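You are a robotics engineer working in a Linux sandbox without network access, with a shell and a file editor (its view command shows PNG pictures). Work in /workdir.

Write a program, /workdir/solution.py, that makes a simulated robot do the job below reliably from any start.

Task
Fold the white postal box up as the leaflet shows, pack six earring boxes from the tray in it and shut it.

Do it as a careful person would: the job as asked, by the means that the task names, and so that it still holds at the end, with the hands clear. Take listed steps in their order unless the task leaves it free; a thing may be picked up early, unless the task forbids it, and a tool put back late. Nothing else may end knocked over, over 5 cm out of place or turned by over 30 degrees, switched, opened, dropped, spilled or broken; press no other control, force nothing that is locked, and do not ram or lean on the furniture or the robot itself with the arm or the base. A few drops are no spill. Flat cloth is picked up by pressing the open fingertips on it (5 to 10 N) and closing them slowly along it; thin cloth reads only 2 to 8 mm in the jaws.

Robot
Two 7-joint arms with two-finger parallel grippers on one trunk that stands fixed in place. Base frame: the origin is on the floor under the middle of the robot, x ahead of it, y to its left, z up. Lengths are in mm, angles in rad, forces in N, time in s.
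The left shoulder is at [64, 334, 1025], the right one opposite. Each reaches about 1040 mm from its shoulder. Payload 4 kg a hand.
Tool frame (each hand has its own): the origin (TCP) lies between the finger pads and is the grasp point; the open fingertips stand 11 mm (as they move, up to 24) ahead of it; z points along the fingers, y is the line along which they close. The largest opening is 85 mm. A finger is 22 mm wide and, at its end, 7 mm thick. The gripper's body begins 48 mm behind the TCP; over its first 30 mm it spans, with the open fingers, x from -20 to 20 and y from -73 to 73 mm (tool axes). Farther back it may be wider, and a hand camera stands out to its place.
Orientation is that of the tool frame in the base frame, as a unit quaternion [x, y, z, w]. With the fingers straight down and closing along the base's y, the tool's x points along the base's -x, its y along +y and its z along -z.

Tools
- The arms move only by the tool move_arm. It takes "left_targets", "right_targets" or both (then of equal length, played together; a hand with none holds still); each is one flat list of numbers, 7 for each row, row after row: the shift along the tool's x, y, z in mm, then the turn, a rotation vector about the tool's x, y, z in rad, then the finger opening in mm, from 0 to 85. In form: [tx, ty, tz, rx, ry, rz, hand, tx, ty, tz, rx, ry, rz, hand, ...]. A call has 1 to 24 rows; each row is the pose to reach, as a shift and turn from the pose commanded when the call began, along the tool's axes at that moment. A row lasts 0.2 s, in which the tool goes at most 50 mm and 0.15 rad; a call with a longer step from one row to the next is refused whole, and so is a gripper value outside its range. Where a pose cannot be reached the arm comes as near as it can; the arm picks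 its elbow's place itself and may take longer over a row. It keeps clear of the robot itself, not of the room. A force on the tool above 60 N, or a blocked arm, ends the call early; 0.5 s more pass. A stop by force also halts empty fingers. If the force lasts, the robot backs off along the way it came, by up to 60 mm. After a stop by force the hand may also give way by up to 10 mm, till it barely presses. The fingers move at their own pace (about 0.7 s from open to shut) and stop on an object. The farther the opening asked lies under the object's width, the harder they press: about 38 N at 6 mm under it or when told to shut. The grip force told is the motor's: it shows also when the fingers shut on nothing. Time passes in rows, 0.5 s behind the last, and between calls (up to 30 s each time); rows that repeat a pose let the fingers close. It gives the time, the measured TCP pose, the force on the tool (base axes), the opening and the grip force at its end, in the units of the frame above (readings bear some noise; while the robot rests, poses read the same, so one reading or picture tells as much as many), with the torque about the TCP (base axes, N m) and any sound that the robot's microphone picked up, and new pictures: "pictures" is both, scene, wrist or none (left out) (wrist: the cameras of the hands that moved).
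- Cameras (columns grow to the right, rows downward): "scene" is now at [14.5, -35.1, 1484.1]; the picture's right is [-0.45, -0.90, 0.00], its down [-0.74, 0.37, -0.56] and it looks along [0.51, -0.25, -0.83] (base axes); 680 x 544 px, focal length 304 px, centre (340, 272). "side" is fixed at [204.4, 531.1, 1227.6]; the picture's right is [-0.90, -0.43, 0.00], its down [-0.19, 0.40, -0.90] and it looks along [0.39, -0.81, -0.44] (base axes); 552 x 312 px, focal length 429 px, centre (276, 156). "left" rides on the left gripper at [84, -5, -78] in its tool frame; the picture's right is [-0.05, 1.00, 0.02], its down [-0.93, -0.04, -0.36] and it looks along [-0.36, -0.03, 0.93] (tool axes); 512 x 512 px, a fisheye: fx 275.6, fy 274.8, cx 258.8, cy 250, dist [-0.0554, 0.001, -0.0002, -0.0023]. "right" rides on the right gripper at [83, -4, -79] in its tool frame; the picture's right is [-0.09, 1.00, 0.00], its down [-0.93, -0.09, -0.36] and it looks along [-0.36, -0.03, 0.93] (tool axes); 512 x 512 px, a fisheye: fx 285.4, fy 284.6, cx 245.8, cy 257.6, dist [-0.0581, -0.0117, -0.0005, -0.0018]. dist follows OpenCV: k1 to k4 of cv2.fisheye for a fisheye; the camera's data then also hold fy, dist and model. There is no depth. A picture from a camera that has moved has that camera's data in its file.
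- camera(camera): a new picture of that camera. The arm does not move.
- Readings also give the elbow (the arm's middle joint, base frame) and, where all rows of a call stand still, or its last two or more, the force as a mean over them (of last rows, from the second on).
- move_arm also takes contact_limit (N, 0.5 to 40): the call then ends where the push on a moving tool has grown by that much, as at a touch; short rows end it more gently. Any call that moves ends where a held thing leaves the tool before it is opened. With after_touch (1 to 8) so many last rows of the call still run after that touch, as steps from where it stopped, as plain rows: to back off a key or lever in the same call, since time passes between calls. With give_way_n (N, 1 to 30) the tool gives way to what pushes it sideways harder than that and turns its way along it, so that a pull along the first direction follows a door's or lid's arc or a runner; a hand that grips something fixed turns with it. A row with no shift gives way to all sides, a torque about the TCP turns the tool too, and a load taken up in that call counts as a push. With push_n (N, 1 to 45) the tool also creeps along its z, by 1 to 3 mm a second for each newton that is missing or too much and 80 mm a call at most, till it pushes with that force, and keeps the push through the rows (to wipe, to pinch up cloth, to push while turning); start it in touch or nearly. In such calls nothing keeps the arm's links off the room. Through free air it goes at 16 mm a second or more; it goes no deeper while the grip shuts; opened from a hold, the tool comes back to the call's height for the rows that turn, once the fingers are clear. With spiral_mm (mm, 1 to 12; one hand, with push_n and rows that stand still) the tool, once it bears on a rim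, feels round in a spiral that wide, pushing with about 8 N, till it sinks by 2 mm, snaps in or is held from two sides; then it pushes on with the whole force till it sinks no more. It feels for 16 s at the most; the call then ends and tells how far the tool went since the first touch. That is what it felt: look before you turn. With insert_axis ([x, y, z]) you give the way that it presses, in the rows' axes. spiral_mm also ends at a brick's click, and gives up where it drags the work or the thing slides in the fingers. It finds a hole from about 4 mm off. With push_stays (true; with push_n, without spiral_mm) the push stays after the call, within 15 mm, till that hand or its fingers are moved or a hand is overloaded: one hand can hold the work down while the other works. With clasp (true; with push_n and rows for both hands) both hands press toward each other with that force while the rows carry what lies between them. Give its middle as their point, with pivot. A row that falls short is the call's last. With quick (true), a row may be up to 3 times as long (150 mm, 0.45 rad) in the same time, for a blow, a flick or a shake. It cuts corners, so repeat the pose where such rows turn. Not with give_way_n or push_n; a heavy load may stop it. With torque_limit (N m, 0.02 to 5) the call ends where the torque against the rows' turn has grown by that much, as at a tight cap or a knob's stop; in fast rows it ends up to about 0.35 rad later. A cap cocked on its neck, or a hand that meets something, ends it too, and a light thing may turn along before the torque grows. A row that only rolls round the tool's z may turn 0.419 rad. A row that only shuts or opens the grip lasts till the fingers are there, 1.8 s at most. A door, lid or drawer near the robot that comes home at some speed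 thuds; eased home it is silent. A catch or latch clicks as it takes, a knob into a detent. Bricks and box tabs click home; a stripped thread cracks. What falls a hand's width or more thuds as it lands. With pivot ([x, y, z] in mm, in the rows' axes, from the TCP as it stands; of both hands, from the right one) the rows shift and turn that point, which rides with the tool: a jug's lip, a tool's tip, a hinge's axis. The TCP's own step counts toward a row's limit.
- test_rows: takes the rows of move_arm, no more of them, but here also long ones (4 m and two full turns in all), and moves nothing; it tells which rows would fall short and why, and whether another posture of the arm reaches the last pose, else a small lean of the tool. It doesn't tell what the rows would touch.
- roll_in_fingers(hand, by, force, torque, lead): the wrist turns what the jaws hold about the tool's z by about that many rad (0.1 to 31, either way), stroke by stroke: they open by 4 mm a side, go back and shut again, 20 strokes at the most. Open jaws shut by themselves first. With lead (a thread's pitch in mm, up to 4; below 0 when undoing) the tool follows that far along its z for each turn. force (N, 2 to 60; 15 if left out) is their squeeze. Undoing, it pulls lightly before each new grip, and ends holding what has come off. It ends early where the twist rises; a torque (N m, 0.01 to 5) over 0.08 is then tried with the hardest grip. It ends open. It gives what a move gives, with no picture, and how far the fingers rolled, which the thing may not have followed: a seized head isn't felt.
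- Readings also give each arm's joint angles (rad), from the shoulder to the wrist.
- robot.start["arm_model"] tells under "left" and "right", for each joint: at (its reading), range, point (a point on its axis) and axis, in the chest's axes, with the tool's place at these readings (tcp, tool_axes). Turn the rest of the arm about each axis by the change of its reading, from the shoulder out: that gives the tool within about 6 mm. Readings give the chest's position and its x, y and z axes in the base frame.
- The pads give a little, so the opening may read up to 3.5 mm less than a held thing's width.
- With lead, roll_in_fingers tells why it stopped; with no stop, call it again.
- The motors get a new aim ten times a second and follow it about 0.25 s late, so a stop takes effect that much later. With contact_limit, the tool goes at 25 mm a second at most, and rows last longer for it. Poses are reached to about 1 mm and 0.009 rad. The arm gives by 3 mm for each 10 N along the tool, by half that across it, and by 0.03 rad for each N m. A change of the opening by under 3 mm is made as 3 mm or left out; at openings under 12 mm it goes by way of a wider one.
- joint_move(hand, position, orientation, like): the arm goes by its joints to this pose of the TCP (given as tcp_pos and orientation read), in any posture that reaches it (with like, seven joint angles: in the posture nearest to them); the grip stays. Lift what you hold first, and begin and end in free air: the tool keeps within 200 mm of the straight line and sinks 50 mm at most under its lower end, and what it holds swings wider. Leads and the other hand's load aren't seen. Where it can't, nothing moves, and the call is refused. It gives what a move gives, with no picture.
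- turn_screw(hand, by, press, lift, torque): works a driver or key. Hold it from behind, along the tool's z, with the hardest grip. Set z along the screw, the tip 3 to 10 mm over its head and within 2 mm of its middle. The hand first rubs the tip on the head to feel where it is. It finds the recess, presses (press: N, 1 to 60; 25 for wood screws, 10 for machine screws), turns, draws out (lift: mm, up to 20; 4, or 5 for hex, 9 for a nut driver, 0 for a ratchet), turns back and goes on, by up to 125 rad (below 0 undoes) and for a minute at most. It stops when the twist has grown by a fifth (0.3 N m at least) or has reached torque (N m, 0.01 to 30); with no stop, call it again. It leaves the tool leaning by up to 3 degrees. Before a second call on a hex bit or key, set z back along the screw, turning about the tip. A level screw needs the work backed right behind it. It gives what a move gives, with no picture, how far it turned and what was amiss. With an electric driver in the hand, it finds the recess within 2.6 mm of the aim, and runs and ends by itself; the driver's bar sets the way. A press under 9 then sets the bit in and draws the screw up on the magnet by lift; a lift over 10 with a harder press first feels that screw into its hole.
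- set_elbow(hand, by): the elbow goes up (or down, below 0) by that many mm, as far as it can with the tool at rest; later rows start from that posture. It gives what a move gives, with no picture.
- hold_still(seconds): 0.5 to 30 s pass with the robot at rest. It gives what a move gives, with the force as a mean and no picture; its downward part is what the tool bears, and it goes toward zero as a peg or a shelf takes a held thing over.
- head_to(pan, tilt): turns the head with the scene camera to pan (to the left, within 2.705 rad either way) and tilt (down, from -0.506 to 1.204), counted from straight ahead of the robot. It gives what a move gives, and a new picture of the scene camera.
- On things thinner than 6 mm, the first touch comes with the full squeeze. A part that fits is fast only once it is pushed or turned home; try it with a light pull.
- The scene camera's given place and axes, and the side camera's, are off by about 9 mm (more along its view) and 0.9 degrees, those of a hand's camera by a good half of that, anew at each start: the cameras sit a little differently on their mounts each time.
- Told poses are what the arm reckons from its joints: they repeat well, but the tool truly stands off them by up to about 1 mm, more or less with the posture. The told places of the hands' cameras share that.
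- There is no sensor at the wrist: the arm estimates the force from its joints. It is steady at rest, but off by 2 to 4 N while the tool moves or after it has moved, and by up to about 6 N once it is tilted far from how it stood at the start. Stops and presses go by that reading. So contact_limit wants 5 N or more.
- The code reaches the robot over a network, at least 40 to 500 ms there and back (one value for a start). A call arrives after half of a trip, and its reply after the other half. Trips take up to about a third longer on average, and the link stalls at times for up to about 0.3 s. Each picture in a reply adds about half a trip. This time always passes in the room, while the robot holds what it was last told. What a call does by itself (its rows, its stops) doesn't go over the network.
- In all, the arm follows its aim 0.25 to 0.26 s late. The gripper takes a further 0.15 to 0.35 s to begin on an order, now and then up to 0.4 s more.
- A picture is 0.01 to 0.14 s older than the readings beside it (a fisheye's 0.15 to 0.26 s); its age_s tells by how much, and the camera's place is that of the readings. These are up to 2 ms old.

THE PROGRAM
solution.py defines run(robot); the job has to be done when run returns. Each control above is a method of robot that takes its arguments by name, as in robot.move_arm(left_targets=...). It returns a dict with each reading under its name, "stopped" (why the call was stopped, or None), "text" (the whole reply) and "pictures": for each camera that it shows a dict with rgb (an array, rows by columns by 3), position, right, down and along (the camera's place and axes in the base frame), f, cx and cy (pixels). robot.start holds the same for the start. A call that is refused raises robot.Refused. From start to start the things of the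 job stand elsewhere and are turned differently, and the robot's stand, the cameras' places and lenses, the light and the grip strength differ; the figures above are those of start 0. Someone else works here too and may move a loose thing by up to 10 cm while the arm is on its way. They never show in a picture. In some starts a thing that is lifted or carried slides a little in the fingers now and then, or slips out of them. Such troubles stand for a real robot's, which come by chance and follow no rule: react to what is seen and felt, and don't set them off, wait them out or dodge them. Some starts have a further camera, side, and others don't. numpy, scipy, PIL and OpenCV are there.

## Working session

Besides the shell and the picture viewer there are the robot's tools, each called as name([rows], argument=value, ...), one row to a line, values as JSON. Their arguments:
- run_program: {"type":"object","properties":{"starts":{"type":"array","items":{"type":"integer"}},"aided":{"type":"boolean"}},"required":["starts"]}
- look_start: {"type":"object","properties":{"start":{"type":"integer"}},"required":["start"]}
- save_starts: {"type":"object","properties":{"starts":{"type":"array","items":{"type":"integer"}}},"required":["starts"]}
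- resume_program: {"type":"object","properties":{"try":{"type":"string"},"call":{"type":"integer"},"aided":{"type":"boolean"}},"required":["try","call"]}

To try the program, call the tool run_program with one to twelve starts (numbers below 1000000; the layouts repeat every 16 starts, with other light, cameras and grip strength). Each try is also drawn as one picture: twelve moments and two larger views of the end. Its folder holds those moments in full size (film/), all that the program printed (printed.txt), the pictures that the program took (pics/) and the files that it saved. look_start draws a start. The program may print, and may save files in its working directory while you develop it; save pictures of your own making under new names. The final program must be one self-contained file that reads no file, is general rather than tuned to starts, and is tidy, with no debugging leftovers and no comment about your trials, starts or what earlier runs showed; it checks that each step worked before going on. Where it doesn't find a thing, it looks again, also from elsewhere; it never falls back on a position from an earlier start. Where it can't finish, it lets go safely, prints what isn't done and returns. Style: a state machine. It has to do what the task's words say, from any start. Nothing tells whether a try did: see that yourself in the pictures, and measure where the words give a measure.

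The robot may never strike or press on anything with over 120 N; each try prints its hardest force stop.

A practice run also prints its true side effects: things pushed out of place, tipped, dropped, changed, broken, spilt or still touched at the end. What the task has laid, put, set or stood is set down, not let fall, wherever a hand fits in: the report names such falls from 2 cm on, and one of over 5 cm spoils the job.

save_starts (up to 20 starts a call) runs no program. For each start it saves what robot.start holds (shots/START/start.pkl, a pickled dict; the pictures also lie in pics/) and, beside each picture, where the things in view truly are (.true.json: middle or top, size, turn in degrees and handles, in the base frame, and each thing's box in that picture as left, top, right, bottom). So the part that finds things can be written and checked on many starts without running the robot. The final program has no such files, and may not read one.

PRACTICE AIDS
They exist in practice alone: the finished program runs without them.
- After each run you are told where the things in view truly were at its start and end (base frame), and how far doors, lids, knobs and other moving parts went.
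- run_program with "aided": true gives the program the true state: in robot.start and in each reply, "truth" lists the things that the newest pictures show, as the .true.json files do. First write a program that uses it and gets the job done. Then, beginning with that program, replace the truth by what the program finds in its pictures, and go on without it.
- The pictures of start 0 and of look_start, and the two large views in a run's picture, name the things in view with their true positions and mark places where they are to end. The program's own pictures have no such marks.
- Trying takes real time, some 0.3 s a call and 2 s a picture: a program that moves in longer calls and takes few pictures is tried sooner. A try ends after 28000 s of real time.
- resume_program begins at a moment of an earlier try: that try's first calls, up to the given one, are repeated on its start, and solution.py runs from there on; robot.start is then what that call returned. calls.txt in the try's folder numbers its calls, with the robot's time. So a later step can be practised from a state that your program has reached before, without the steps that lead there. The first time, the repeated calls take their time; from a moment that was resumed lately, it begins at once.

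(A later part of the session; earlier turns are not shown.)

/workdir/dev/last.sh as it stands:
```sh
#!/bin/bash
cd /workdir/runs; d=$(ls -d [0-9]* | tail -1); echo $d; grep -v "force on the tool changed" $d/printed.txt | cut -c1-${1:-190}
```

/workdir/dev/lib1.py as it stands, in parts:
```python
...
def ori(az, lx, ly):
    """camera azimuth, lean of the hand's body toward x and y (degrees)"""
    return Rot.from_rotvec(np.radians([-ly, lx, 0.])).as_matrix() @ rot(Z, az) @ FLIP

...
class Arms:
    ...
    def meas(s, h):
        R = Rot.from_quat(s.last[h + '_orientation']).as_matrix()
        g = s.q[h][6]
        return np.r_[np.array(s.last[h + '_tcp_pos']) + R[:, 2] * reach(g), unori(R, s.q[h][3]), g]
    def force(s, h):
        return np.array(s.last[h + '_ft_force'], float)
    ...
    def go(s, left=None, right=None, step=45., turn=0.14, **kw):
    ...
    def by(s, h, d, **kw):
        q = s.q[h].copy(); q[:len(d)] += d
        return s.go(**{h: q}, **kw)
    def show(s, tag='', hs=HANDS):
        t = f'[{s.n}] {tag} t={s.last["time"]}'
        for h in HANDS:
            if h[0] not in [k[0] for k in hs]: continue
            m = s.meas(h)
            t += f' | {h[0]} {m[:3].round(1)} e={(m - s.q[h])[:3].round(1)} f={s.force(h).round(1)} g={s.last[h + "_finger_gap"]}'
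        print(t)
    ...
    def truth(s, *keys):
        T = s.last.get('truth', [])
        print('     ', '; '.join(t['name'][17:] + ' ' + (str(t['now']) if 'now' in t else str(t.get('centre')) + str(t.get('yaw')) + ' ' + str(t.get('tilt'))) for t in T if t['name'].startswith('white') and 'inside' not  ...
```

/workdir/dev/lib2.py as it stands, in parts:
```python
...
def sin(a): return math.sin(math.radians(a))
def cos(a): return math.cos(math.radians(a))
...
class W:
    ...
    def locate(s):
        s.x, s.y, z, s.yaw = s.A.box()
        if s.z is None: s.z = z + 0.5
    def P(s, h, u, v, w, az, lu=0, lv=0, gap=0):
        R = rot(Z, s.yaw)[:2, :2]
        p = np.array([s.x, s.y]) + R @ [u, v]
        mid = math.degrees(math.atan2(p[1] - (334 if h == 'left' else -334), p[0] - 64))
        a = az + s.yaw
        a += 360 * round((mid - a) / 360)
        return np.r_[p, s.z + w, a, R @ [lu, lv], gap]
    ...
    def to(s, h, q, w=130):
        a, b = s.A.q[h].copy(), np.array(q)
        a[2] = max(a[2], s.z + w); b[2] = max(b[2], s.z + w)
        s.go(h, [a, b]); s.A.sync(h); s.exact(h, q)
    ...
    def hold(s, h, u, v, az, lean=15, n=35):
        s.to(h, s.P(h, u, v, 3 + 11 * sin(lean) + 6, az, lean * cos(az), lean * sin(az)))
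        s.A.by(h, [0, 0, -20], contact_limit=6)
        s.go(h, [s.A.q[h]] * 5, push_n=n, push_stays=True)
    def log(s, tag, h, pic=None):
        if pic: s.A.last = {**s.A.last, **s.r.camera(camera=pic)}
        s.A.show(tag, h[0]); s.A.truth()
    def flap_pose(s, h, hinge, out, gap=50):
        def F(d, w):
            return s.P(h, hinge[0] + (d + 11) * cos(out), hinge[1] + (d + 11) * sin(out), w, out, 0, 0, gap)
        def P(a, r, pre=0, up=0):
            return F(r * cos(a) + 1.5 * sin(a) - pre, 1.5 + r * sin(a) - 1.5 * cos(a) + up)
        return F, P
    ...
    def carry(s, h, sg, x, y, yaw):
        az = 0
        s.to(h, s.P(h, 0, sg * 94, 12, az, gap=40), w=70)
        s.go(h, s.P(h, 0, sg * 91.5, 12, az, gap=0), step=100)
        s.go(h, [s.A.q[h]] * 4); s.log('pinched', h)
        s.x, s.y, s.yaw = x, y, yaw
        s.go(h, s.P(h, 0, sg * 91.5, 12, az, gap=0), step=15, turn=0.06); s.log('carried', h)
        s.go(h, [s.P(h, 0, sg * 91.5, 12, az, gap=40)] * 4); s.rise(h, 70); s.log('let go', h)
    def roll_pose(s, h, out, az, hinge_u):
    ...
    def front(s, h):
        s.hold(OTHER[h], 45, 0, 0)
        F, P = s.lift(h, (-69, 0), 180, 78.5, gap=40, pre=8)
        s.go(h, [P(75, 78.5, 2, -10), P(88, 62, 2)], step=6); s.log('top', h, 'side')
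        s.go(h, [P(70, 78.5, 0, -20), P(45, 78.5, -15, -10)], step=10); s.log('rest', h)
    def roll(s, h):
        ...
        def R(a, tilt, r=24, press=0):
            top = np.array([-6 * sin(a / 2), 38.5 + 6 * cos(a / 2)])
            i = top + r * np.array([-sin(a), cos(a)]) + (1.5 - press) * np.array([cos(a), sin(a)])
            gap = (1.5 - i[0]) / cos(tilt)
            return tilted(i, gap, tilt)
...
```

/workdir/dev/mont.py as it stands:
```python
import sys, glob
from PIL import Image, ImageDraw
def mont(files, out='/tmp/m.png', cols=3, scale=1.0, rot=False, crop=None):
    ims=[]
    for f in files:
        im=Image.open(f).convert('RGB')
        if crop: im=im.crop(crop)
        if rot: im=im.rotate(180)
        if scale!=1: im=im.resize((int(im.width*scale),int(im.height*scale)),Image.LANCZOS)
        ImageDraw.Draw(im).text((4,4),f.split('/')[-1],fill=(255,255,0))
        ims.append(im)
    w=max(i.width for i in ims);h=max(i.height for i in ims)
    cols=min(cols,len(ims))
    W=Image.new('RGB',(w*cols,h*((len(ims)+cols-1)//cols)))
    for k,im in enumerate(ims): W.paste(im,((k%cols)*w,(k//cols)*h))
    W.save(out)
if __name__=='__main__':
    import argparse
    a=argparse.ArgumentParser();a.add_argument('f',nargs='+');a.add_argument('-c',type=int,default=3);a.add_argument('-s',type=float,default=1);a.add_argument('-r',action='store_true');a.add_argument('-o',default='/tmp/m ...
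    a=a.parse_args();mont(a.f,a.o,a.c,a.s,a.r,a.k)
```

resume_program(try="013_start1", call=67, aided=true)

```text
start 1: the program crashed; ended at 237 s after 24 calls; force stops 0; side effects: post box is still touched; picture: runs/014_start1/film.png
truly, at the start (base frame, mm): white postal box middle [412.0, -138.0, 739.0], turned -90.0 degrees; earring box middle [409.0, -324.0, 749.0], turned -1.0 degrees; white postal box inside top [414.0, -138.0, 740.0], turned -90.0 degrees; earring box middle [477.0, -338.0, 749.0], turned 33.0 degrees; earring box middle [410.0, -404.0, 749.0], turned 84.0 degrees; earring box middle [473.0, -401.0, 749.0], turned -71.0 degrees; earring box middle [570.0, -402.0, 749.0], turned -66.0 degrees; earring box middle [556.0, -318.0, 749.0], turned 87.0 degrees; white postal box left side middle [412.0, -28.0, 739.0], turned to 0.0 degrees (shut 90.0, open 0.0); white postal box left front ear middle [323.0, -29.0, 739.0], turned to 0.0 degrees (shut 90.0, open 0.0); white postal box left back ear middle [499.0, -28.0, 739.0], turned to 0.0 degrees (shut 90.0, open 0.0); white postal box front wall middle [325.0, -139.0, 739.0], turned to -0.0 degrees (shut 90.0, open 0.0); white postal box wall top middle [303.0, -139.0, 739.0], turned to -0.0 degrees (shut 90.0, open 0.0); white postal box inner wall middle [281.0, -139.0, 739.0], turned to 0.0 degrees (shut 90.0, open 0.0); white postal box back wall middle [500.0, -138.0, 739.0], turned to -0.0 degrees (shut 90.0, open 0.0); white postal box left lid wing middle [585.0, -37.0, 739.0], turned to 0.0 degrees (shut 90.0, open 0.0)
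truly, at the end (base frame, mm): white postal box middle [405.0, -1.0, 739.0], turned -91.0 degrees; earring box middle [409.0, -324.0, 749.0], turned -1.0 degrees; white postal box inside top [407.0, -1.0, 740.0], turned -91.0 degrees; earring box middle [477.0, -338.0, 749.0], turned 33.0 degrees; earring box middle [410.0, -404.0, 749.0], turned 84.0 degrees; earring box middle [473.0, -401.0, 749.0], turned -71.0 degrees; earring box middle [570.0, -402.0, 749.0], turned -66.0 degrees; earring box middle [556.0, -318.0, 749.0], turned 87.0 degrees; white postal box back wall middle [493.0, -2.0, 739.0], turned to 0.0 degrees (shut 90.0, open 0.0); white postal box left back ear middle [493.0, 95.0, 756.0], turned to 0.0 degrees (shut 90.0, open 0.0); white postal box right back ear middle [491.0, -99.0, 756.0], turned to 0.1 degrees (shut 90.0, open 0.0); white postal box left side middle [406.0, 96.0, 756.0], turned to 72.1 degrees (shut 90.0, open 0.0); white postal box inner wall middle [274.0, 1.0, 740.0], turned to 0.7 degrees (shut 90.0, open 0.0); white postal box right side middle [404.0, -98.0, 757.0], turned to 72.5 degrees (shut 90.0, open 0.0); white postal box wall top middle [295.0, 1.0, 739.0], turned to 0.7 degrees (shut 90.0, open 0.0); white postal box lid middle [575.0, -3.0, 739.0], turned to -0.0 degrees (shut 90.0, open 0.0)
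truly, parts that move: white postal box left side turns from 90 (shut) to 0 (open) degrees: 0 at the start, 0 to 131.8 on the way, 72.1 at the end; white postal box left front ear turns from 90 (shut) to 0 (open) degrees: 0 at the start, 0 to 155.2 on the way, 79 at the end; white postal box left back ear turns from 90 (shut) to 0 (open) degrees: 0 at the start, 0 to 0 on the way, 0 at the end; white postal box front wall turns from 90 (shut) to 0 (open) degrees: -0 at the start, -0 to 0.4 on the way, 0.4 at the end; white postal box wall top turns from 90 (shut) to 0 (open) degrees: -0 at the start, -0 to 0.7 on the way, 0.7 at the end; white postal box inner wall turns from 90 (shut) to 0 (open) degrees: 0 at the start, 0 to 0.7 on the way, 0.7 at the end; white postal box back wall turns from 90 (shut) to 0 (open) degrees: -0 at the start, -0 to -0 on the way, 0 at the end; white postal box left lid wing turns from 90 (shut) to 0 (open) degrees: 0 at the start, 0 to 0 on the way, 0 at the end
; front wall 0.4; wall top 0.7; inner wall 0.7; right front ear 78.2; left front ear 79.0
[14] rest t=224.3 | r [251.8   0.9 771.4] e=[ 0.4 -0.1  0.6] f=[ 0.5 -0.6  0.7] g=40.9
       [405.0, 0.0, 739.0]-91.0 0; inner wall 0.7; wall top 0.7; front wall 0.4; left side 72.1; right side 72.5
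   note: ["right hand out of reach, approached as far as the arm can: row 7 (row 7: the arm would meet the robot's body; short by 1.0 mm and 0.175 rad)"]
   note: ["right hand out of reach, approached as far as the arm can: row 1 (row 1: the arm would meet the robot's body; short by 9.0 mm and 0.122 rad)"]
   note: ["right hand out of reach, approached as far as the arm can: row 1 (row 1: the arm would meet the robot's body; short by 9.0 mm and 0.122 rad)"]
[18] pre t=234.2 | r [251.7   0.3 825.2] e=[0. 0. 0.] f=[-0.5  1.7  4.7] g=40.9
       [405.0, -1.0, 739.0]-91.0 0; left side 72.1; inner wall 0.7; right side 72.5; wall top 0.7
   note: ["right hand out of reach, approached as far as the arm can: row 1 (row 1: the arm would meet the robot's body; short by 6.0 mm and 0.087 rad)"]
[19] up t=235.6 | r [251.7   0.3 825.2] e=[0. 0. 0.] f=[-0.6  1.5  4.5] g=40.9
       [405.0, -1.0, 739.0]-91.0 0; left side 72.1; inner wall 0.7; right side 72.5; wall top 0.7
   note: ["right hand out of reach, approached as far as the arm can: row 1 (row 1: the arm would meet the robot's body; short by 4.0 mm and 0.035 rad)"]
Traceback (most recent call last):
  File "solution.py", line 242, in run
    w.roll('right')
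    ~~~~~~^^^^^^^^^
  File "solution.py", line 232, in roll
    s.go(h, q, step=5); s.go(h, [q] * 2); s.log(f'roll {a}', h, 'side')
    ~~~~^^^^^^^^^^^^^^
  File "solution.py", line 142, in go
    return s.A.go(**{h: way}, **kw)
           ~~~~~~^^^^^^^^^^^^^^^^^^
  File "solution.py", line 97, in go
    r = s.rows({h: p[i:i + 24] for h, p in paths.items()}, pictures=pics if i + 24 >= n else 'none', **kw)
  File "solution.py", line 68, in rows
    s.last = s.r.move_arm(**a, **kw)
             ~~~~~~~~~~~~^^^^^^^^^^^
Refused: row 1 steps farther than a row can; nothing moved
```

```bash
cd /workdir/dev; ./last.sh 230 | head -12; cat ../runs/014_start1/calls.txt | tail -26 | cut -c1-200; ls ../runs/014_start1/pics
```

```text
014_start1
[11] edge t=214.4 | r [240.6   1.3 725.2] e=[-11.9   0.3   0.3] f=[-20.3   0.    3.6] g=40.9
       [403.0, 0.0, 739.0]-91.0 0; left side 72.1; right side 72.5
[12] lift t=219.5 | r [287.1   0.3 788.9] e=[ 1.1 -0.7  0.5] f=[ 0.4 -0.9  0.1] g=40.9
       [405.0, 0.0, 739.0]-91.0 0; wall top 0.7; inner wall 0.7; front wall 0.4; right front ear 78.2; left front ear 79.0
[13] top t=221.6 | r [322.5  -0.1 788.5] e=[ 1.2 -1.1  0.2] f=[-0.9 -0.1  1.4] g=40.9
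       [405.0, 0.0, 739.0]-91.0 0; front wall 0.4; wall top 0.7; inner wall 0.7; right front ear 78.2; left front ear 79.0
[14] rest t=224.3 | r [251.8   0.9 771.4] e=[ 0.4 -0.1  0.6] f=[ 0.5 -0.6  0.7] g=40.9
       [405.0, 0.0, 739.0]-91.0 0; inner wall 0.7; wall top 0.7; front wall 0.4; left side 72.1; right side 72.5
   note: ["right hand out of reach, approached as far as the arm can: row 7 (row 7: the arm would meet the robot's body; short by 1.0 mm and 0.175 rad)"]
   note: ["right hand out of reach, approached as far as the arm can: row 1 (row 1: the arm would meet the robot's body; short by 9.0 mm and 0.122 rad)"]
   note: ["right hand out of reach, approached as far as the arm can: row 1 (row 1: the arm would meet the robot's body; short by 9.0 mm and 0.122 rad)"]
65 185.6 s move_arm
66 188.0 s move_arm
67 189.7 s move_arm
68 193.5 s move_arm
69 194.8 s move_arm
70 195.7 s move_arm
71 197.1 s move_arm
72 198.8 s move_arm
73 205.6 s move_arm
74 209.1 s move_arm
75 210.4 s move_arm
76 211.3 s move_arm
77 212.8 s move_arm
78 214.4 s move_arm
79 219.5 s move_arm
80 221.6 s move_arm
81 221.9 s camera
82 224.3 s move_arm
83 229.9 s move_arm
84 232.4 s move_arm
85 233.3 s move_arm
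86 234.2 s move_arm
87 234.5 s camera
88 235.6 s move_arm
89 235.8 s camera
90 236.9 s move_arm
087_left.json
087_left.png
087_scene.json
087_scene.png
103_side.json
103_side.png
110_side.json
110_side.png
112_side.json
112_side.png
```

View /workdir/runs/014_start1/film.png

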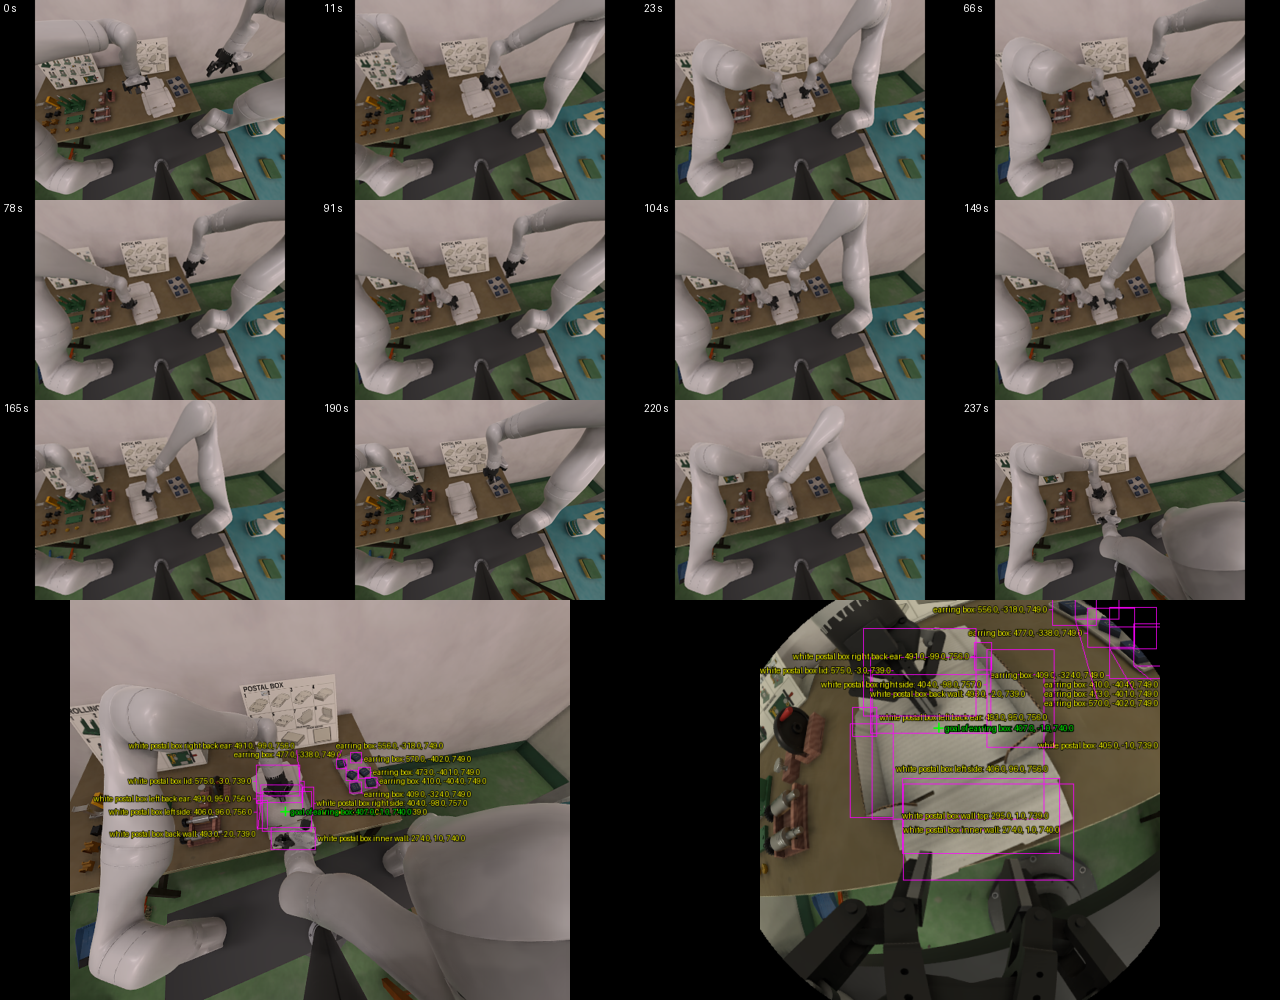

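```bash
cd /workdir/dev; python - <<'E'
s=open('lib2.py').read()
s=s.replace("""        s.A.by(h, [0, 0, -20], contact_limit=6)
        s.z = s.A.meas(h)[2]
        s.go(h, [P(0, L, 0), P(0, L, pre)], step=4)""","""        s.go(h, [F(L + 5, -0.7), P(0, L, 0, -0.5), P(0, L, pre, -0.5)], step=4)""")
s=s.replace("""        s.x, s.y, s.yaw = x, y, yaw
        s.go(h, s.P(h, 0, sg * 91.5, 12, az, gap=0), step=15, turn=0.06); s.log('carried', h)
""","""        way = []
        s.x, s.y = x, y
        for s.yaw in np.linspace(s.yaw, yaw, 10): way.append(s.P(h, 0, sg * 91.5, 12, az, gap=0))
        s.go(h, way, step=20, turn=0.1); s.log('carried', h)
""")
open('lib2.py','w').write(s)
E
cat > e5.py <<'E'
def run(robot):
    w = W(robot); A = w.A
    w.locate()
    w.carry('left', 1, 420, -100, 90)
    w.locate()
    w.front('right')
    w.roll('right')
    A.by('right', [0, 0, 0], pictures='both'); A.truth()
E
cat lib1.py lib2.py e5.py > ../solution.py
```

```text
(no output)
```

resume_program(try="013_start1", call=67, aided=true)

```text
start 1: the program ran to its end; ended at 268 s after 54 calls; force stops 0; side effects: post box is still touched; picture: runs/015_start1/film.png
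truly, at the start (base frame, mm): white postal box middle [412.0, -138.0, 739.0], turned -90.0 degrees; earring box middle [409.0, -324.0, 749.0], turned -1.0 degrees; white postal box inside top [414.0, -138.0, 740.0], turned -90.0 degrees; earring box middle [477.0, -338.0, 749.0], turned 33.0 degrees; earring box middle [410.0, -404.0, 749.0], turned 84.0 degrees; earring box middle [473.0, -401.0, 749.0], turned -71.0 degrees; earring box middle [570.0, -402.0, 749.0], turned -66.0 degrees; earring box middle [556.0, -318.0, 749.0], turned 87.0 degrees; white postal box left side middle [412.0, -28.0, 739.0], turned to 0.0 degrees (shut 90.0, open 0.0); white postal box left front ear middle [323.0, -29.0, 739.0], turned to 0.0 degrees (shut 90.0, open 0.0); white postal box left back ear middle [499.0, -28.0, 739.0], turned to 0.0 degrees (shut 90.0, open 0.0); white postal box front wall middle [325.0, -139.0, 739.0], turned to -0.0 degrees (shut 90.0, open 0.0); white postal box wall top middle [303.0, -139.0, 739.0], turned to -0.0 degrees (shut 90.0, open 0.0); white postal box inner wall middle [281.0, -139.0, 739.0], turned to 0.0 degrees (shut 90.0, open 0.0); white postal box back wall middle [500.0, -138.0, 739.0], turned to -0.0 degrees (shut 90.0, open 0.0); white postal box left lid wing middle [585.0, -37.0, 739.0], turned to 0.0 degrees (shut 90.0, open 0.0)
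truly, at the end (base frame, mm): white postal box middle [424.0, -107.0, 739.0], turned -1.0 degrees; earring box middle [409.0, -324.0, 749.0], turned -1.0 degrees; white postal box inside top [424.0, -105.0, 740.0], turned -1.0 degrees; earring box middle [477.0, -338.0, 749.0], turned 33.0 degrees; earring box middle [410.0, -404.0, 749.0], turned 84.0 degrees; earring box middle [473.0, -401.0, 749.0], turned -71.0 degrees; earring box middle [570.0, -402.0, 749.0], turned -66.0 degrees; earring box middle [556.0, -318.0, 749.0], turned 87.0 degrees; white postal box back wall middle [425.0, -19.0, 739.0], turned to 0.0 degrees (shut 90.0, open 0.0); white postal box left back ear middle [330.0, -19.0, 757.0], turned to 0.0 degrees (shut 90.0, open 0.0); white postal box right back ear middle [522.0, -21.0, 756.0], turned to 0.1 degrees (shut 90.0, open 0.0); white postal box left side middle [329.0, -106.0, 757.0], turned to 78.4 degrees (shut 90.0, open 0.0); white postal box right side middle [521.0, -108.0, 757.0], turned to 72.5 degrees (shut 90.0, open 0.0); white postal box left front ear middle [350.0, -176.0, 761.0], turned to 78.9 degrees (shut 90.0, open 0.0); white postal box front wall middle [423.0, -195.0, 739.0], turned to 0.3 degrees (shut 90.0, open 0.0); white postal box right front ear middle [499.0, -178.0, 763.0], turned to 77.9 degrees (shut 90.0, open 0.0)
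truly, parts that move: white postal box left side turns from 90 (shut) to 0 (open) degrees: 0 at the start, 0 to 89.9 on the way, 78.4 at the end; white postal box left front ear turns from 90 (shut) to 0 (open) degrees: 0 at the start, 0 to 79 on the way, 78.9 at the end; white postal box left back ear turns from 90 (shut) to 0 (open) degrees: 0 at the start, 0 to 0 on the way, 0 at the end; white postal box front wall turns from 90 (shut) to 0 (open) degrees: -0 at the start, -0 to 0.3 on the way, 0.3 at the end; white postal box wall top turns from 90 (shut) to 0 (open) degrees: -0 at the start, -0 to 6 on the way, 6 at the end; white postal box inner wall turns from 90 (shut) to 0 (open) degrees: 0 at the start, -1.2 to 0 on the way, -1.2 at the end; white postal box back wall turns from 90 (shut) to 0 (open) degrees: -0 at the start, -0.1 to -0 on the way, 0 at the end; white postal box left lid wing turns from 90 (shut) to 0 (open) degrees: 0 at the start, 0 to 0 on the way, 0 at the end
.4; right side 72.5
[22] pre t=235.9 | r [ 419.9 -251.   771.4] e=[-0.1 -0.1  1.2] f=[3.  1.5 1.1] g=40.0
       [423.0, -104.0, 739.0]0.0 0; inner wall -1.2; wall top 6.0; left side 78.4; right side 72.5
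[23] up t=238.8 | r [ 420.  -185.3  785.2] e=[-0.   0.5  1. ] f=[3.  1.1 2.1] g=40.0
       [423.0, -104.0, 739.0]0.0 0; wall top 6.0; inner wall -1.2; left front ear 78.9; right front ear 77.9
[25] roll 30 t=241.8 | r [ 420.3 -170.7  784.9] e=[0.3 0.2 0.7] f=[ 2.9 -0.4  1.6] g=40.0
       [423.0, -105.0, 739.0]0.0 0; wall top 6.0; inner wall -1.2; left front ear 78.9; right front ear 77.9
[27] roll 60 t=244.6 | r [ 420.1 -157.3  780.5] e=[ 0.1 -0.1  0.6] f=[1.2 0.3 1. ] g=40.0
       [423.0, -105.0, 739.0]0.0 0; wall top 6.0; left front ear 78.9; inner wall -1.2; right front ear 77.9
[29] roll 90 t=247.7 | r [ 420.  -154.5  772.2] e=[-0.   0.1  0.9] f=[0.2 0.  1.2] g=36.7
       [423.0, -105.0, 739.0]0.0 0; wall top 6.0; left front ear 78.9; right front ear 77.9; inner wall -1.2
[31] roll 120 t=250.9 | r [ 420.3 -155.6  763.8] e=[ 0.3 -0.2  0.6] f=[ 0.9 -0.3  1.2] g=30.1
       [424.0, -106.0, 739.0]0.0 0; wall top 6.0; left front ear 78.9; right front ear 77.9; inner wall -1.2
[33] roll 150 t=253.8 | r [ 420.3 -159.2  757.2] e=[ 0.3 -0.   1.1] f=[0.  1.1 0.1] g=20.9
       [424.0, -106.0, 739.0]0.0 0; wall top 6.0; left front ear 78.9; right front ear 77.9; inner wall -1.2
[35] roll 170 t=256.9 | r [ 420.1 -163.2  753.8] e=[ 0.1 -0.2  0.7] f=[0.5 0.4 0.6] g=12.8
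       [424.0, -106.0, 739.0]-1.0 0; wall top 6.0; left front ear 78.9; right front ear 77.9; inner wall -1.2
[37] roll 180 t=260.1 | r [ 419.8 -164.7  752.7] e=[-0.2  0.3  0.7] f=[0.4 0.3 0.6] g=10.1
       [424.0, -106.0, 739.0]-1.0 0; wall top 6.0; left front ear 78.9; inner wall -1.2; right front ear 77.9
[38] shut t=262.4 | r [ 419.8 -164.8  752.4] e=[-0.2  0.2  0.4] f=[0.5 0.2 0.4] g=0.0
       [424.0, -106.0, 739.0]-1.0 0; wall top 6.0; left front ear 78.9; inner wall -1.2; right front ear 77.9
[39] open t=264.9 | r [ 419.5 -164.7  753.2] e=[-0.5  0.3  1.2] f=[0.5 0.1 0.3] g=30.1
       [424.0, -107.0, 739.0]-1.0 0; wall top 6.0; left front ear 78.9; inner wall -1.2; right front ear 77.9
[40] up t=266.5 | r [ 419.8 -164.6  828.7] e=[0. 0. 0.] f=[ 0.4  0.5 -0.6] g=30.1
       [424.0, -107.0, 739.0]-1.0 0; left side 78.4; right side 72.5; left front ear 78.9; right front ear 77.9
       [424.0, -107.0, 739.0]-1.0 0; left side 78.4; right side 72.5; left front ear 78.9; right front ear 77.9
```

```bash
cd /workdir/dev; ./last.sh 230; ls ../runs/015_start1/pics | grep png | tr '\n' ' '
```

```text
015_start1
[4] pinched t=197.6 | l [402.9  93.  750.8] e=[-0.1  0.5  1.3] f=[0.2 0.4 0.6] g=2.9
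       [403.0, 2.0, 739.0]-90.0 0; left side 89.9; left front ear 79.0
[5] carried t=203.2 | l [ 329.  -100.8  750.7] e=[ 0.5 -0.8  1.2] f=[ 0.6 -0.1  0. ] g=3.2
       [420.0, -100.0, 739.0]0.0 0; left side 89.6; left front ear 79.0
[7] let go t=205.9 | l [ 329.1 -100.5  809.9] e=[0. 0. 0.] f=[-0.1 -0.8 -1.7] g=40.0
       [420.0, -99.0, 739.0]0.0 0; left side 78.4; left front ear 79.0; right front ear 77.9
[16] edge t=219.8 | r [ 419.7 -260.1  737.2] e=[ -0.3 -10.6   0.2] f=[  1.9 -18.2   1.8] g=40.0
       [421.0, -101.0, 739.0]0.0 0; left side 78.4; right side 72.5
[17] lift t=224.9 | r [ 419.7 -216.   801.7] e=[-0.3 -0.1  0.6] f=[0.6 0.7 0. ] g=40.0
       [422.0, -102.0, 739.0]0.0 0; inner wall -1.2; wall top 5.9; left front ear 79.0; right front ear 77.9
[18] top t=227.1 | r [ 420.1 -180.9  800.4] e=[ 0.1 -0.3 -0.6] f=[ 1.  -0.3  1. ] g=40.0
       [422.0, -102.0, 739.0]0.0 0; wall top 5.9; left front ear 79.0; inner wall -1.2; right front ear 77.9
[19] rest t=229.7 | r [ 419.3 -251.2  783.9] e=[-0.7 -0.6  0.4] f=[0.4 1.2 2.4] g=40.0
       [422.0, -103.0, 739.0]0.0 0; inner wall -1.2; wall top 5.9; left side 78.4; right side 72.5
[22] pre t=235.9 | r [ 419.9 -251.   771.4] e=[-0.1 -0.1  1.2] f=[3.  1.5 1.1] g=40.0
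       [423.0, -104.0, 739.0]0.0 0; inner wall -1.2; wall top 6.0; left side 78.4; right side 72.5
[23] up t=238.8 | r [ 420.  -185.3  785.2] e=[-0.   0.5  1. ] f=[3.  1.1 2.1] g=40.0
       [423.0, -104.0, 739.0]0.0 0; wall top 6.0; inner wall -1.2; left front ear 78.9; right front ear 77.9
[25] roll 30 t=241.8 | r [ 420.3 -170.7  784.9] e=[0.3 0.2 0.7] f=[ 2.9 -0.4  1.6] g=40.0
       [423.0, -105.0, 739.0]0.0 0; wall top 6.0; inner wall -1.2; left front ear 78.9; right front ear 77.9
[27] roll 60 t=244.6 | r [ 420.1 -157.3  780.5] e=[ 0.1 -0.1  0.6] f=[1.2 0.3 1. ] g=40.0
       [423.0, -105.0, 739.0]0.0 0; wall top 6.0; left front ear 78.9; inner wall -1.2; right front ear 77.9
[29] roll 90 t=247.7 | r [ 420.  -154.5  772.2] e=[-0.   0.1  0.9] f=[0.2 0.  1.2] g=36.7
       [423.0, -105.0, 739.0]0.0 0; wall top 6.0; left front ear 78.9; right front ear 77.9; inner wall -1.2
[31] roll 120 t=250.9 | r [ 420.3 -155.6  763.8] e=[ 0.3 -0.2  0.6] f=[ 0.9 -0.3  1.2] g=30.1
       [424.0, -106.0, 739.0]0.0 0; wall top 6.0; left front ear 78.9; right front ear 77.9; inner wall -1.2
[33] roll 150 t=253.8 | r [ 420.3 -159.2  757.2] e=[ 0.3 -0.   1.1] f=[0.  1.1 0.1] g=20.9
       [424.0, -106.0, 739.0]0.0 0; wall top 6.0; left front ear 78.9; right front ear 77.9; inner wall -1.2
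[35] roll 170 t=256.9 | r [ 420.1 -163.2  753.8] e=[ 0.1 -0.2  0.7] f=[0.5 0.4 0.6] g=12.8
       [424.0, -106.0, 739.0]-1.0 0; wall top 6.0; left front ear 78.9; right front ear 77.9; inner wall -1.2
[37] roll 180 t=260.1 | r [ 419.8 -164.7  752.7] e=[-0.2  0.3  0.7] f=[0.4 0.3 0.6] g=10.1
       [424.0, -106.0, 739.0]-1.0 0; wall top 6.0; left front ear 78.9; inner wall -1.2; right front ear 77.9
[38] shut t=262.4 | r [ 419.8 -164.8  752.4] e=[-0.2  0.2  0.4] f=[0.5 0.2 0.4] g=0.0
       [424.0, -106.0, 739.0]-1.0 0; wall top 6.0; left front ear 78.9; inner wall -1.2; right front ear 77.9
[39] open t=264.9 | r [ 419.5 -164.7  753.2] e=[-0.5  0.3  1.2] f=[0.5 0.1 0.3] g=30.1
       [424.0, -107.0, 739.0]-1.0 0; wall top 6.0; left front ear 78.9; inner wall -1.2; right front ear 77.9
[40] up t=266.5 | r [ 419.8 -164.6  828.7] e=[0. 0. 0.] f=[ 0.4  0.5 -0.6] g=30.1
       [424.0, -107.0, 739.0]-1.0 0; left side 78.4; right side 72.5; left front ear 78.9; right front ear 77.9
       [424.0, -107.0, 739.0]-1.0 0; left side 78.4; right side 72.5; left front ear 78.9; right front ear 77.9
088_left.png 088_scene.png 110_side.png 115_side.png 117_side.png 121_side.png 124_side.png 127_side.png 130_side.png 134_side.png 137_side.png 140_side.png 142_side.png 144_side.png 147_side.png 148_right.png 148_scene.png 
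```

```bash
cd /workdir/dev; python - <<'E'
s=open('lib2.py').read()
s=s.replace("""        s.go(h, [s.A.q[h]] * 5, push_n=n, push_stays=True)
""","""        R = ori(*s.A.q[h][3:6])
        s.go(h, [s.A.q[h]] * 5, push_n=n, push_stays=True, insert_axis=[float(v) for v in R.T @ -Z]); s.log('hold', h)
""")
open('lib2.py','w').write(s)
E
cat > e5.py <<'E'
def run(robot):
    w = W(robot); A = w.A
    w.locate()
    w.hold('left', 45, 0, 0)
    h = 'right'; L = 78.8
    w.locate()
    F, P = w.flap_pose(h, (-69, 0), 180, 40)
    w.to(h, F(L + 5, 7))
    w.go(h, [F(L + 5, -0.7), P(0, L, 0, -0.5), P(0, L, 8, -0.5)], step=4); w.log('edge', h, 'right')
    for a in (1.5, 3, 4.5, 6, 8, 10, 15):
        w.go(h, P(a, L, 8, -0.5), step=4); w.log(f'a {a}', h, 'right')
    A.show()
E
cat lib1.py lib2.py e5.py > ../solution.py
```

```text
(no output)
```

resume_program(try="015_start1", call=75, aided=true)

```text
start 1: the program ran to its end; ended at 231 s after 24 calls; force stops 0; side effects: post box is still touched; post box inner is still touched; picture: runs/016_start1/film.png
truly, at the start (base frame, mm): white postal box middle [412.0, -138.0, 739.0], turned -90.0 degrees; earring box middle [409.0, -324.0, 749.0], turned -1.0 degrees; white postal box inside top [414.0, -138.0, 740.0], turned -90.0 degrees; earring box middle [477.0, -338.0, 749.0], turned 33.0 degrees; earring box middle [410.0, -404.0, 749.0], turned 84.0 degrees; earring box middle [473.0, -401.0, 749.0], turned -71.0 degrees; earring box middle [570.0, -402.0, 749.0], turned -66.0 degrees; earring box middle [556.0, -318.0, 749.0], turned 87.0 degrees; white postal box left side middle [412.0, -28.0, 739.0], turned to 0.0 degrees (shut 90.0, open 0.0); white postal box left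 front ear middle [323.0, -29.0, 739.0], turned to 0.0 degrees (shut 90.0, open 0.0); white postal box left back ear middle [499.0, -28.0, 739.0], turned to 0.0 degrees (shut 90.0, open 0.0); white postal box front wall middle [325.0, -139.0, 739.0], turned to -0.0 degrees (shut 90.0, open 0.0); white postal box wall top middle [303.0, -139.0, 739.0], turned to -0.0 degrees (shut 90.0, open 0.0); white postal box inner wall middle [281.0, -139.0, 739.0], turned to 0.0 degrees (shut 90.0, open 0.0); white postal box back wall middle [500.0, -138.0, 739.0], turned to -0.0 degrees (shut 90.0, open 0.0); white postal box left lid wing middle [585.0, -37.0, 739.0], turned to 0.0 degrees (shut 90.0, open 0.0)
truly, at the end (base frame, mm): white postal box middle [422.0, -100.0, 739.0], turned 0.0 degrees; earring box middle [409.0, -324.0, 749.0], turned -1.0 degrees; white postal box inside top [422.0, -98.0, 740.0], turned 0.0 degrees; earring box middle [477.0, -338.0, 749.0], turned 33.0 degrees; earring box middle [410.0, -404.0, 749.0], turned 84.0 degrees; earring box middle [473.0, -401.0, 749.0], turned -71.0 degrees; earring box middle [570.0, -402.0, 749.0], turned -66.0 degrees; earring box middle [556.0, -318.0, 749.0], turned 87.0 degrees; white postal box inner wall middle [421.0, -229.0, 753.0], turned to 6.6 degrees (shut 90.0, open 0.0); white postal box back wall middle [423.0, -12.0, 739.0], turned to 0.0 degrees (shut 90.0, open 0.0); white postal box wall top middle [421.0, -209.0, 745.0], turned to 7.7 degrees (shut 90.0, open 0.0); white postal box front wall middle [422.0, -187.0, 741.0], turned to 7.9 degrees (shut 90.0, open 0.0); white postal box left back ear middle [327.0, -12.0, 757.0], turned to 0.0 degrees (shut 90.0, open 0.0); white postal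 box right back ear middle [519.0, -13.0, 756.0], turned to 0.1 degrees (shut 90.0, open 0.0); white postal box left side middle [327.0, -99.0, 757.0], turned to 78.4 degrees (shut 90.0, open 0.0); white postal box right side middle [519.0, -100.0, 757.0], turned to 72.5 degrees (shut 90.0, open 0.0)
truly, parts that move: white postal box left side turns from 90 (shut) to 0 (open) degrees: 0 at the start, 0 to 89.9 on the way, 78.4 at the end; white postal box left front ear turns from 90 (shut) to 0 (open) degrees: 0 at the start, 0 to 79 on the way, 79 at the end; white postal box left back ear turns from 90 (shut) to 0 (open) degrees: 0 at the start, 0 to 0 on the way, 0 at the end; white postal box front wall turns from 90 (shut) to 0 (open) degrees: -0 at the start, -0 to 7.9 on the way, 7.9 at the end; white postal box wall top turns from 90 (shut) to 0 (open) degrees: -0 at the start, -0 to 7.7 on the way, 7.7 at the end; white postal box inner wall turns from 90 (shut) to 0 (open) degrees: 0 at the start, 0 to 6.6 on the way, 6.6 at the end; white postal box back wall turns from 90 (shut) to 0 (open) degrees: -0 at the start, -0.1 to -0 on the way, 0 at the end; white postal box left lid wing turns from 90 (shut) to 0 (open) degrees: 0 at the start, 0 to 0 on the way, 0 at the end
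[5] hold t=214.2 | l [421.2 -53.6 742.3] e=[0. 0. 0.] f=[-7.2  8.2 35.3] g=0.0
       [421.0, -100.0, 739.0]0.0 0; left side 78.4; right side 72.5; left front ear 79.0
[9] edge t=221.1 | r [ 420.4 -259.5  737.3] e=[-0.6 -8.7  0.3] f=[ -1.  -13.5   0.5] g=40.0
       [421.0, -100.0, 739.0]0.0 0; left side 78.4; right side 72.5
[10] a 1.5 t=222.4 | r [ 420.2 -259.3  738.3] e=[-0.8 -8.5 -0.8] f=[ -1.  -13.4   0.5] g=40.0
       [422.0, -100.0, 739.0]0.0 0; front wall 0.8; left side 78.4; right side 72.5
[11] a 3 t=223.7 | r [ 420.3 -259.3  740.6] e=[-0.7 -8.5 -0.6] f=[ -0.9 -13.6   0.5] g=40.0
       [422.0, -100.0, 739.0]0.0 0; inner wall 0.5; wall top 0.8; front wall 1.9; left side 78.4; right side 72.5
[12] a 4.5 t=225.0 | r [ 420.2 -258.8  742.5] e=[-0.8 -8.1 -0.7] f=[ -1.1 -13.1   0.6] g=40.0
       [422.0, -100.0, 739.0]0.0 0; inner wall 0.9; wall top 1.4; front wall 2.8; left side 78.4; right side 72.5
[13] a 6 t=226.3 | r [ 420.4 -258.6  744.5] e=[-0.6 -8.1 -0.8] f=[ -1.5 -13.    0.9] g=40.0
       [422.0, -100.0, 739.0]0.0 0; inner wall 1.6; wall top 2.1; front wall 3.5; left side 78.4; right side 72.5
[14] a 8 t=227.6 | r [ 420.2 -258.1  747.8] e=[-0.8 -7.9 -0.2] f=[ -1.3 -12.9   0.8] g=40.0
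       [422.0, -100.0, 739.0]0.0 0; inner wall 2.8; wall top 3.5; front wall 4.8; left side 78.4; right side 72.5
[15] a 10 t=228.8 | r [ 420.3 -257.5  750.7] e=[-0.7 -7.7 -0. ] f=[ -1.7 -12.8   2. ] g=40.0
       [422.0, -100.0, 739.0]0.0 0; inner wall 4.0; wall top 4.8; front wall 5.6; left side 78.4; right side 72.5
[16] a 15 t=230.3 | r [ 420.2 -256.   757.3] e=[-0.8 -7.5 -0.2] f=[  0.  -12.2   2.5] g=40.0
       [422.0, -100.0, 739.0]0.0 0; inner wall 6.6; wall top 7.7; front wall 7.9; left side 78.4; right side 72.5
[16]  t=230.3 | l [422.6 -54.2 742.3] e=[ 1.4 -0.6  0. ] f=[-4.7  7.4 34.3] g=0.0 | r [ 420.2 -256.   757.3] e=[-0.8 -7.5 -0.2] f=[  0.  -12.2   2.5] g=40.0
```

```bash
cd /workdir/dev; ./last.sh 230; python mont.py -r -c 4 -s 1.5 -k 130 220 380 420 ../runs/016_start1/pics/*_right.png
```

```text
016_start1
[5] hold t=214.2 | l [421.2 -53.6 742.3] e=[0. 0. 0.] f=[-7.2  8.2 35.3] g=0.0
       [421.0, -100.0, 739.0]0.0 0; left side 78.4; right side 72.5; left front ear 79.0
[9] edge t=221.1 | r [ 420.4 -259.5  737.3] e=[-0.6 -8.7  0.3] f=[ -1.  -13.5   0.5] g=40.0
       [421.0, -100.0, 739.0]0.0 0; left side 78.4; right side 72.5
[10] a 1.5 t=222.4 | r [ 420.2 -259.3  738.3] e=[-0.8 -8.5 -0.8] f=[ -1.  -13.4   0.5] g=40.0
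       [422.0, -100.0, 739.0]0.0 0; front wall 0.8; left side 78.4; right side 72.5
[11] a 3 t=223.7 | r [ 420.3 -259.3  740.6] e=[-0.7 -8.5 -0.6] f=[ -0.9 -13.6   0.5] g=40.0
       [422.0, -100.0, 739.0]0.0 0; inner wall 0.5; wall top 0.8; front wall 1.9; left side 78.4; right side 72.5
[12] a 4.5 t=225.0 | r [ 420.2 -258.8  742.5] e=[-0.8 -8.1 -0.7] f=[ -1.1 -13.1   0.6] g=40.0
       [422.0, -100.0, 739.0]0.0 0; inner wall 0.9; wall top 1.4; front wall 2.8; left side 78.4; right side 72.5
[13] a 6 t=226.3 | r [ 420.4 -258.6  744.5] e=[-0.6 -8.1 -0.8] f=[ -1.5 -13.    0.9] g=40.0
       [422.0, -100.0, 739.0]0.0 0; inner wall 1.6; wall top 2.1; front wall 3.5; left side 78.4; right side 72.5
[14] a 8 t=227.6 | r [ 420.2 -258.1  747.8] e=[-0.8 -7.9 -0.2] f=[ -1.3 -12.9   0.8] g=40.0
       [422.0, -100.0, 739.0]0.0 0; inner wall 2.8; wall top 3.5; front wall 4.8; left side 78.4; right side 72.5
[15] a 10 t=228.8 | r [ 420.3 -257.5  750.7] e=[-0.7 -7.7 -0. ] f=[ -1.7 -12.8   2. ] g=40.0
       [422.0, -100.0, 739.0]0.0 0; inner wall 4.0; wall top 4.8; front wall 5.6; left side 78.4; right side 72.5
[16] a 15 t=230.3 | r [ 420.2 -256.   757.3] e=[-0.8 -7.5 -0.2] f=[  0.  -12.2   2.5] g=40.0
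       [422.0, -100.0, 739.0]0.0 0; inner wall 6.6; wall top 7.7; front wall 7.9; left side 78.4; right side 72.5
[16]  t=230.3 | l [422.6 -54.2 742.3] e=[ 1.4 -0.6  0. ] f=[-4.7  7.4 34.3] g=0.0 | r [ 420.2 -256.   757.3] e=[-0.8 -7.5 -0.2] f=[  0.  -12.2   2.5] g=40.0
```

```bash
cd /workdir/dev; python - <<'E'
s=open('lib2.py').read()
s=s.replace("""        R = ori(*s.A.q[h][3:6])
        s.go(h, [s.A.q[h]] * 5, push_n=n, push_stays=True, insert_axis=[float(v) for v in R.T @ -Z]); s.log('hold', h)
""","""        s.go(h, [s.A.q[h]] * 5, push_n=n, push_stays=True); s.log('hold', h)
        q = s.A.q[h].copy(); q[:2] += (s.A.force(h) - f0)[:2] / 1.8
        s.go(h, [q] * 5, push_n=n, push_stays=True); s.log('hold', h)
""")
s=s.replace("""        s.A.by(h, [0, 0, -20], contact_limit=6)
        s.go(h, [s.A.q[h]] * 5, push""","""        f0 = s.A.force(h)
        s.A.by(h, [0, 0, -20], contact_limit=6)
        s.go(h, [s.A.q[h]] * 5, push""")
s=s.replace("""        s.go(h, [F(L + 5, -0.7), P(0, L, 0, -0.5), P(0, L, pre, -0.5)], step=4); s.log('edge', h)
        s.go(h, [P(a, L, pre * cos(a) * 0.9, -6 * sin(a)) for a in (10, 20, 30, 45, 60)], step=4); s.log('lift', h)
""","""        s.go(h, [F(L + 5, -0.7), P(0, L, 0, -0.5), P(0, L, 5, -0.5)], step=4); s.log('edge', h)
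        d = np.array([cos(out + s.yaw), sin(out + s.yaw)])
        off = (s.A.meas(h) - P(0, L))[:2] @ d
        print('edge off', off)
        s.x += off * d[0]; s.y += off * d[1]
        s.go(h, [P(0, L, pre, -0.5)] + [P(a, L, pre * cos(a), -0.5 - 0.6 * pre * sin(a)) for a in (3, 10, 20, 30, 45, 60)], step=4); s.log('lift', h)
""")
s=s.replace("gap=40, pre=8)","gap=40, pre=6.5)")
open('lib2.py','w').write(s)
E
cat > e5.py <<'E'
def run(robot):
    w = W(robot); A = w.A
    w.locate()
    w.front('right')
    w.roll('right')
    A.by('right', [0, 0, 0], pictures='both'); A.truth()
E
cat lib1.py lib2.py e5.py > ../solution.py
```

```text
(no output)
```

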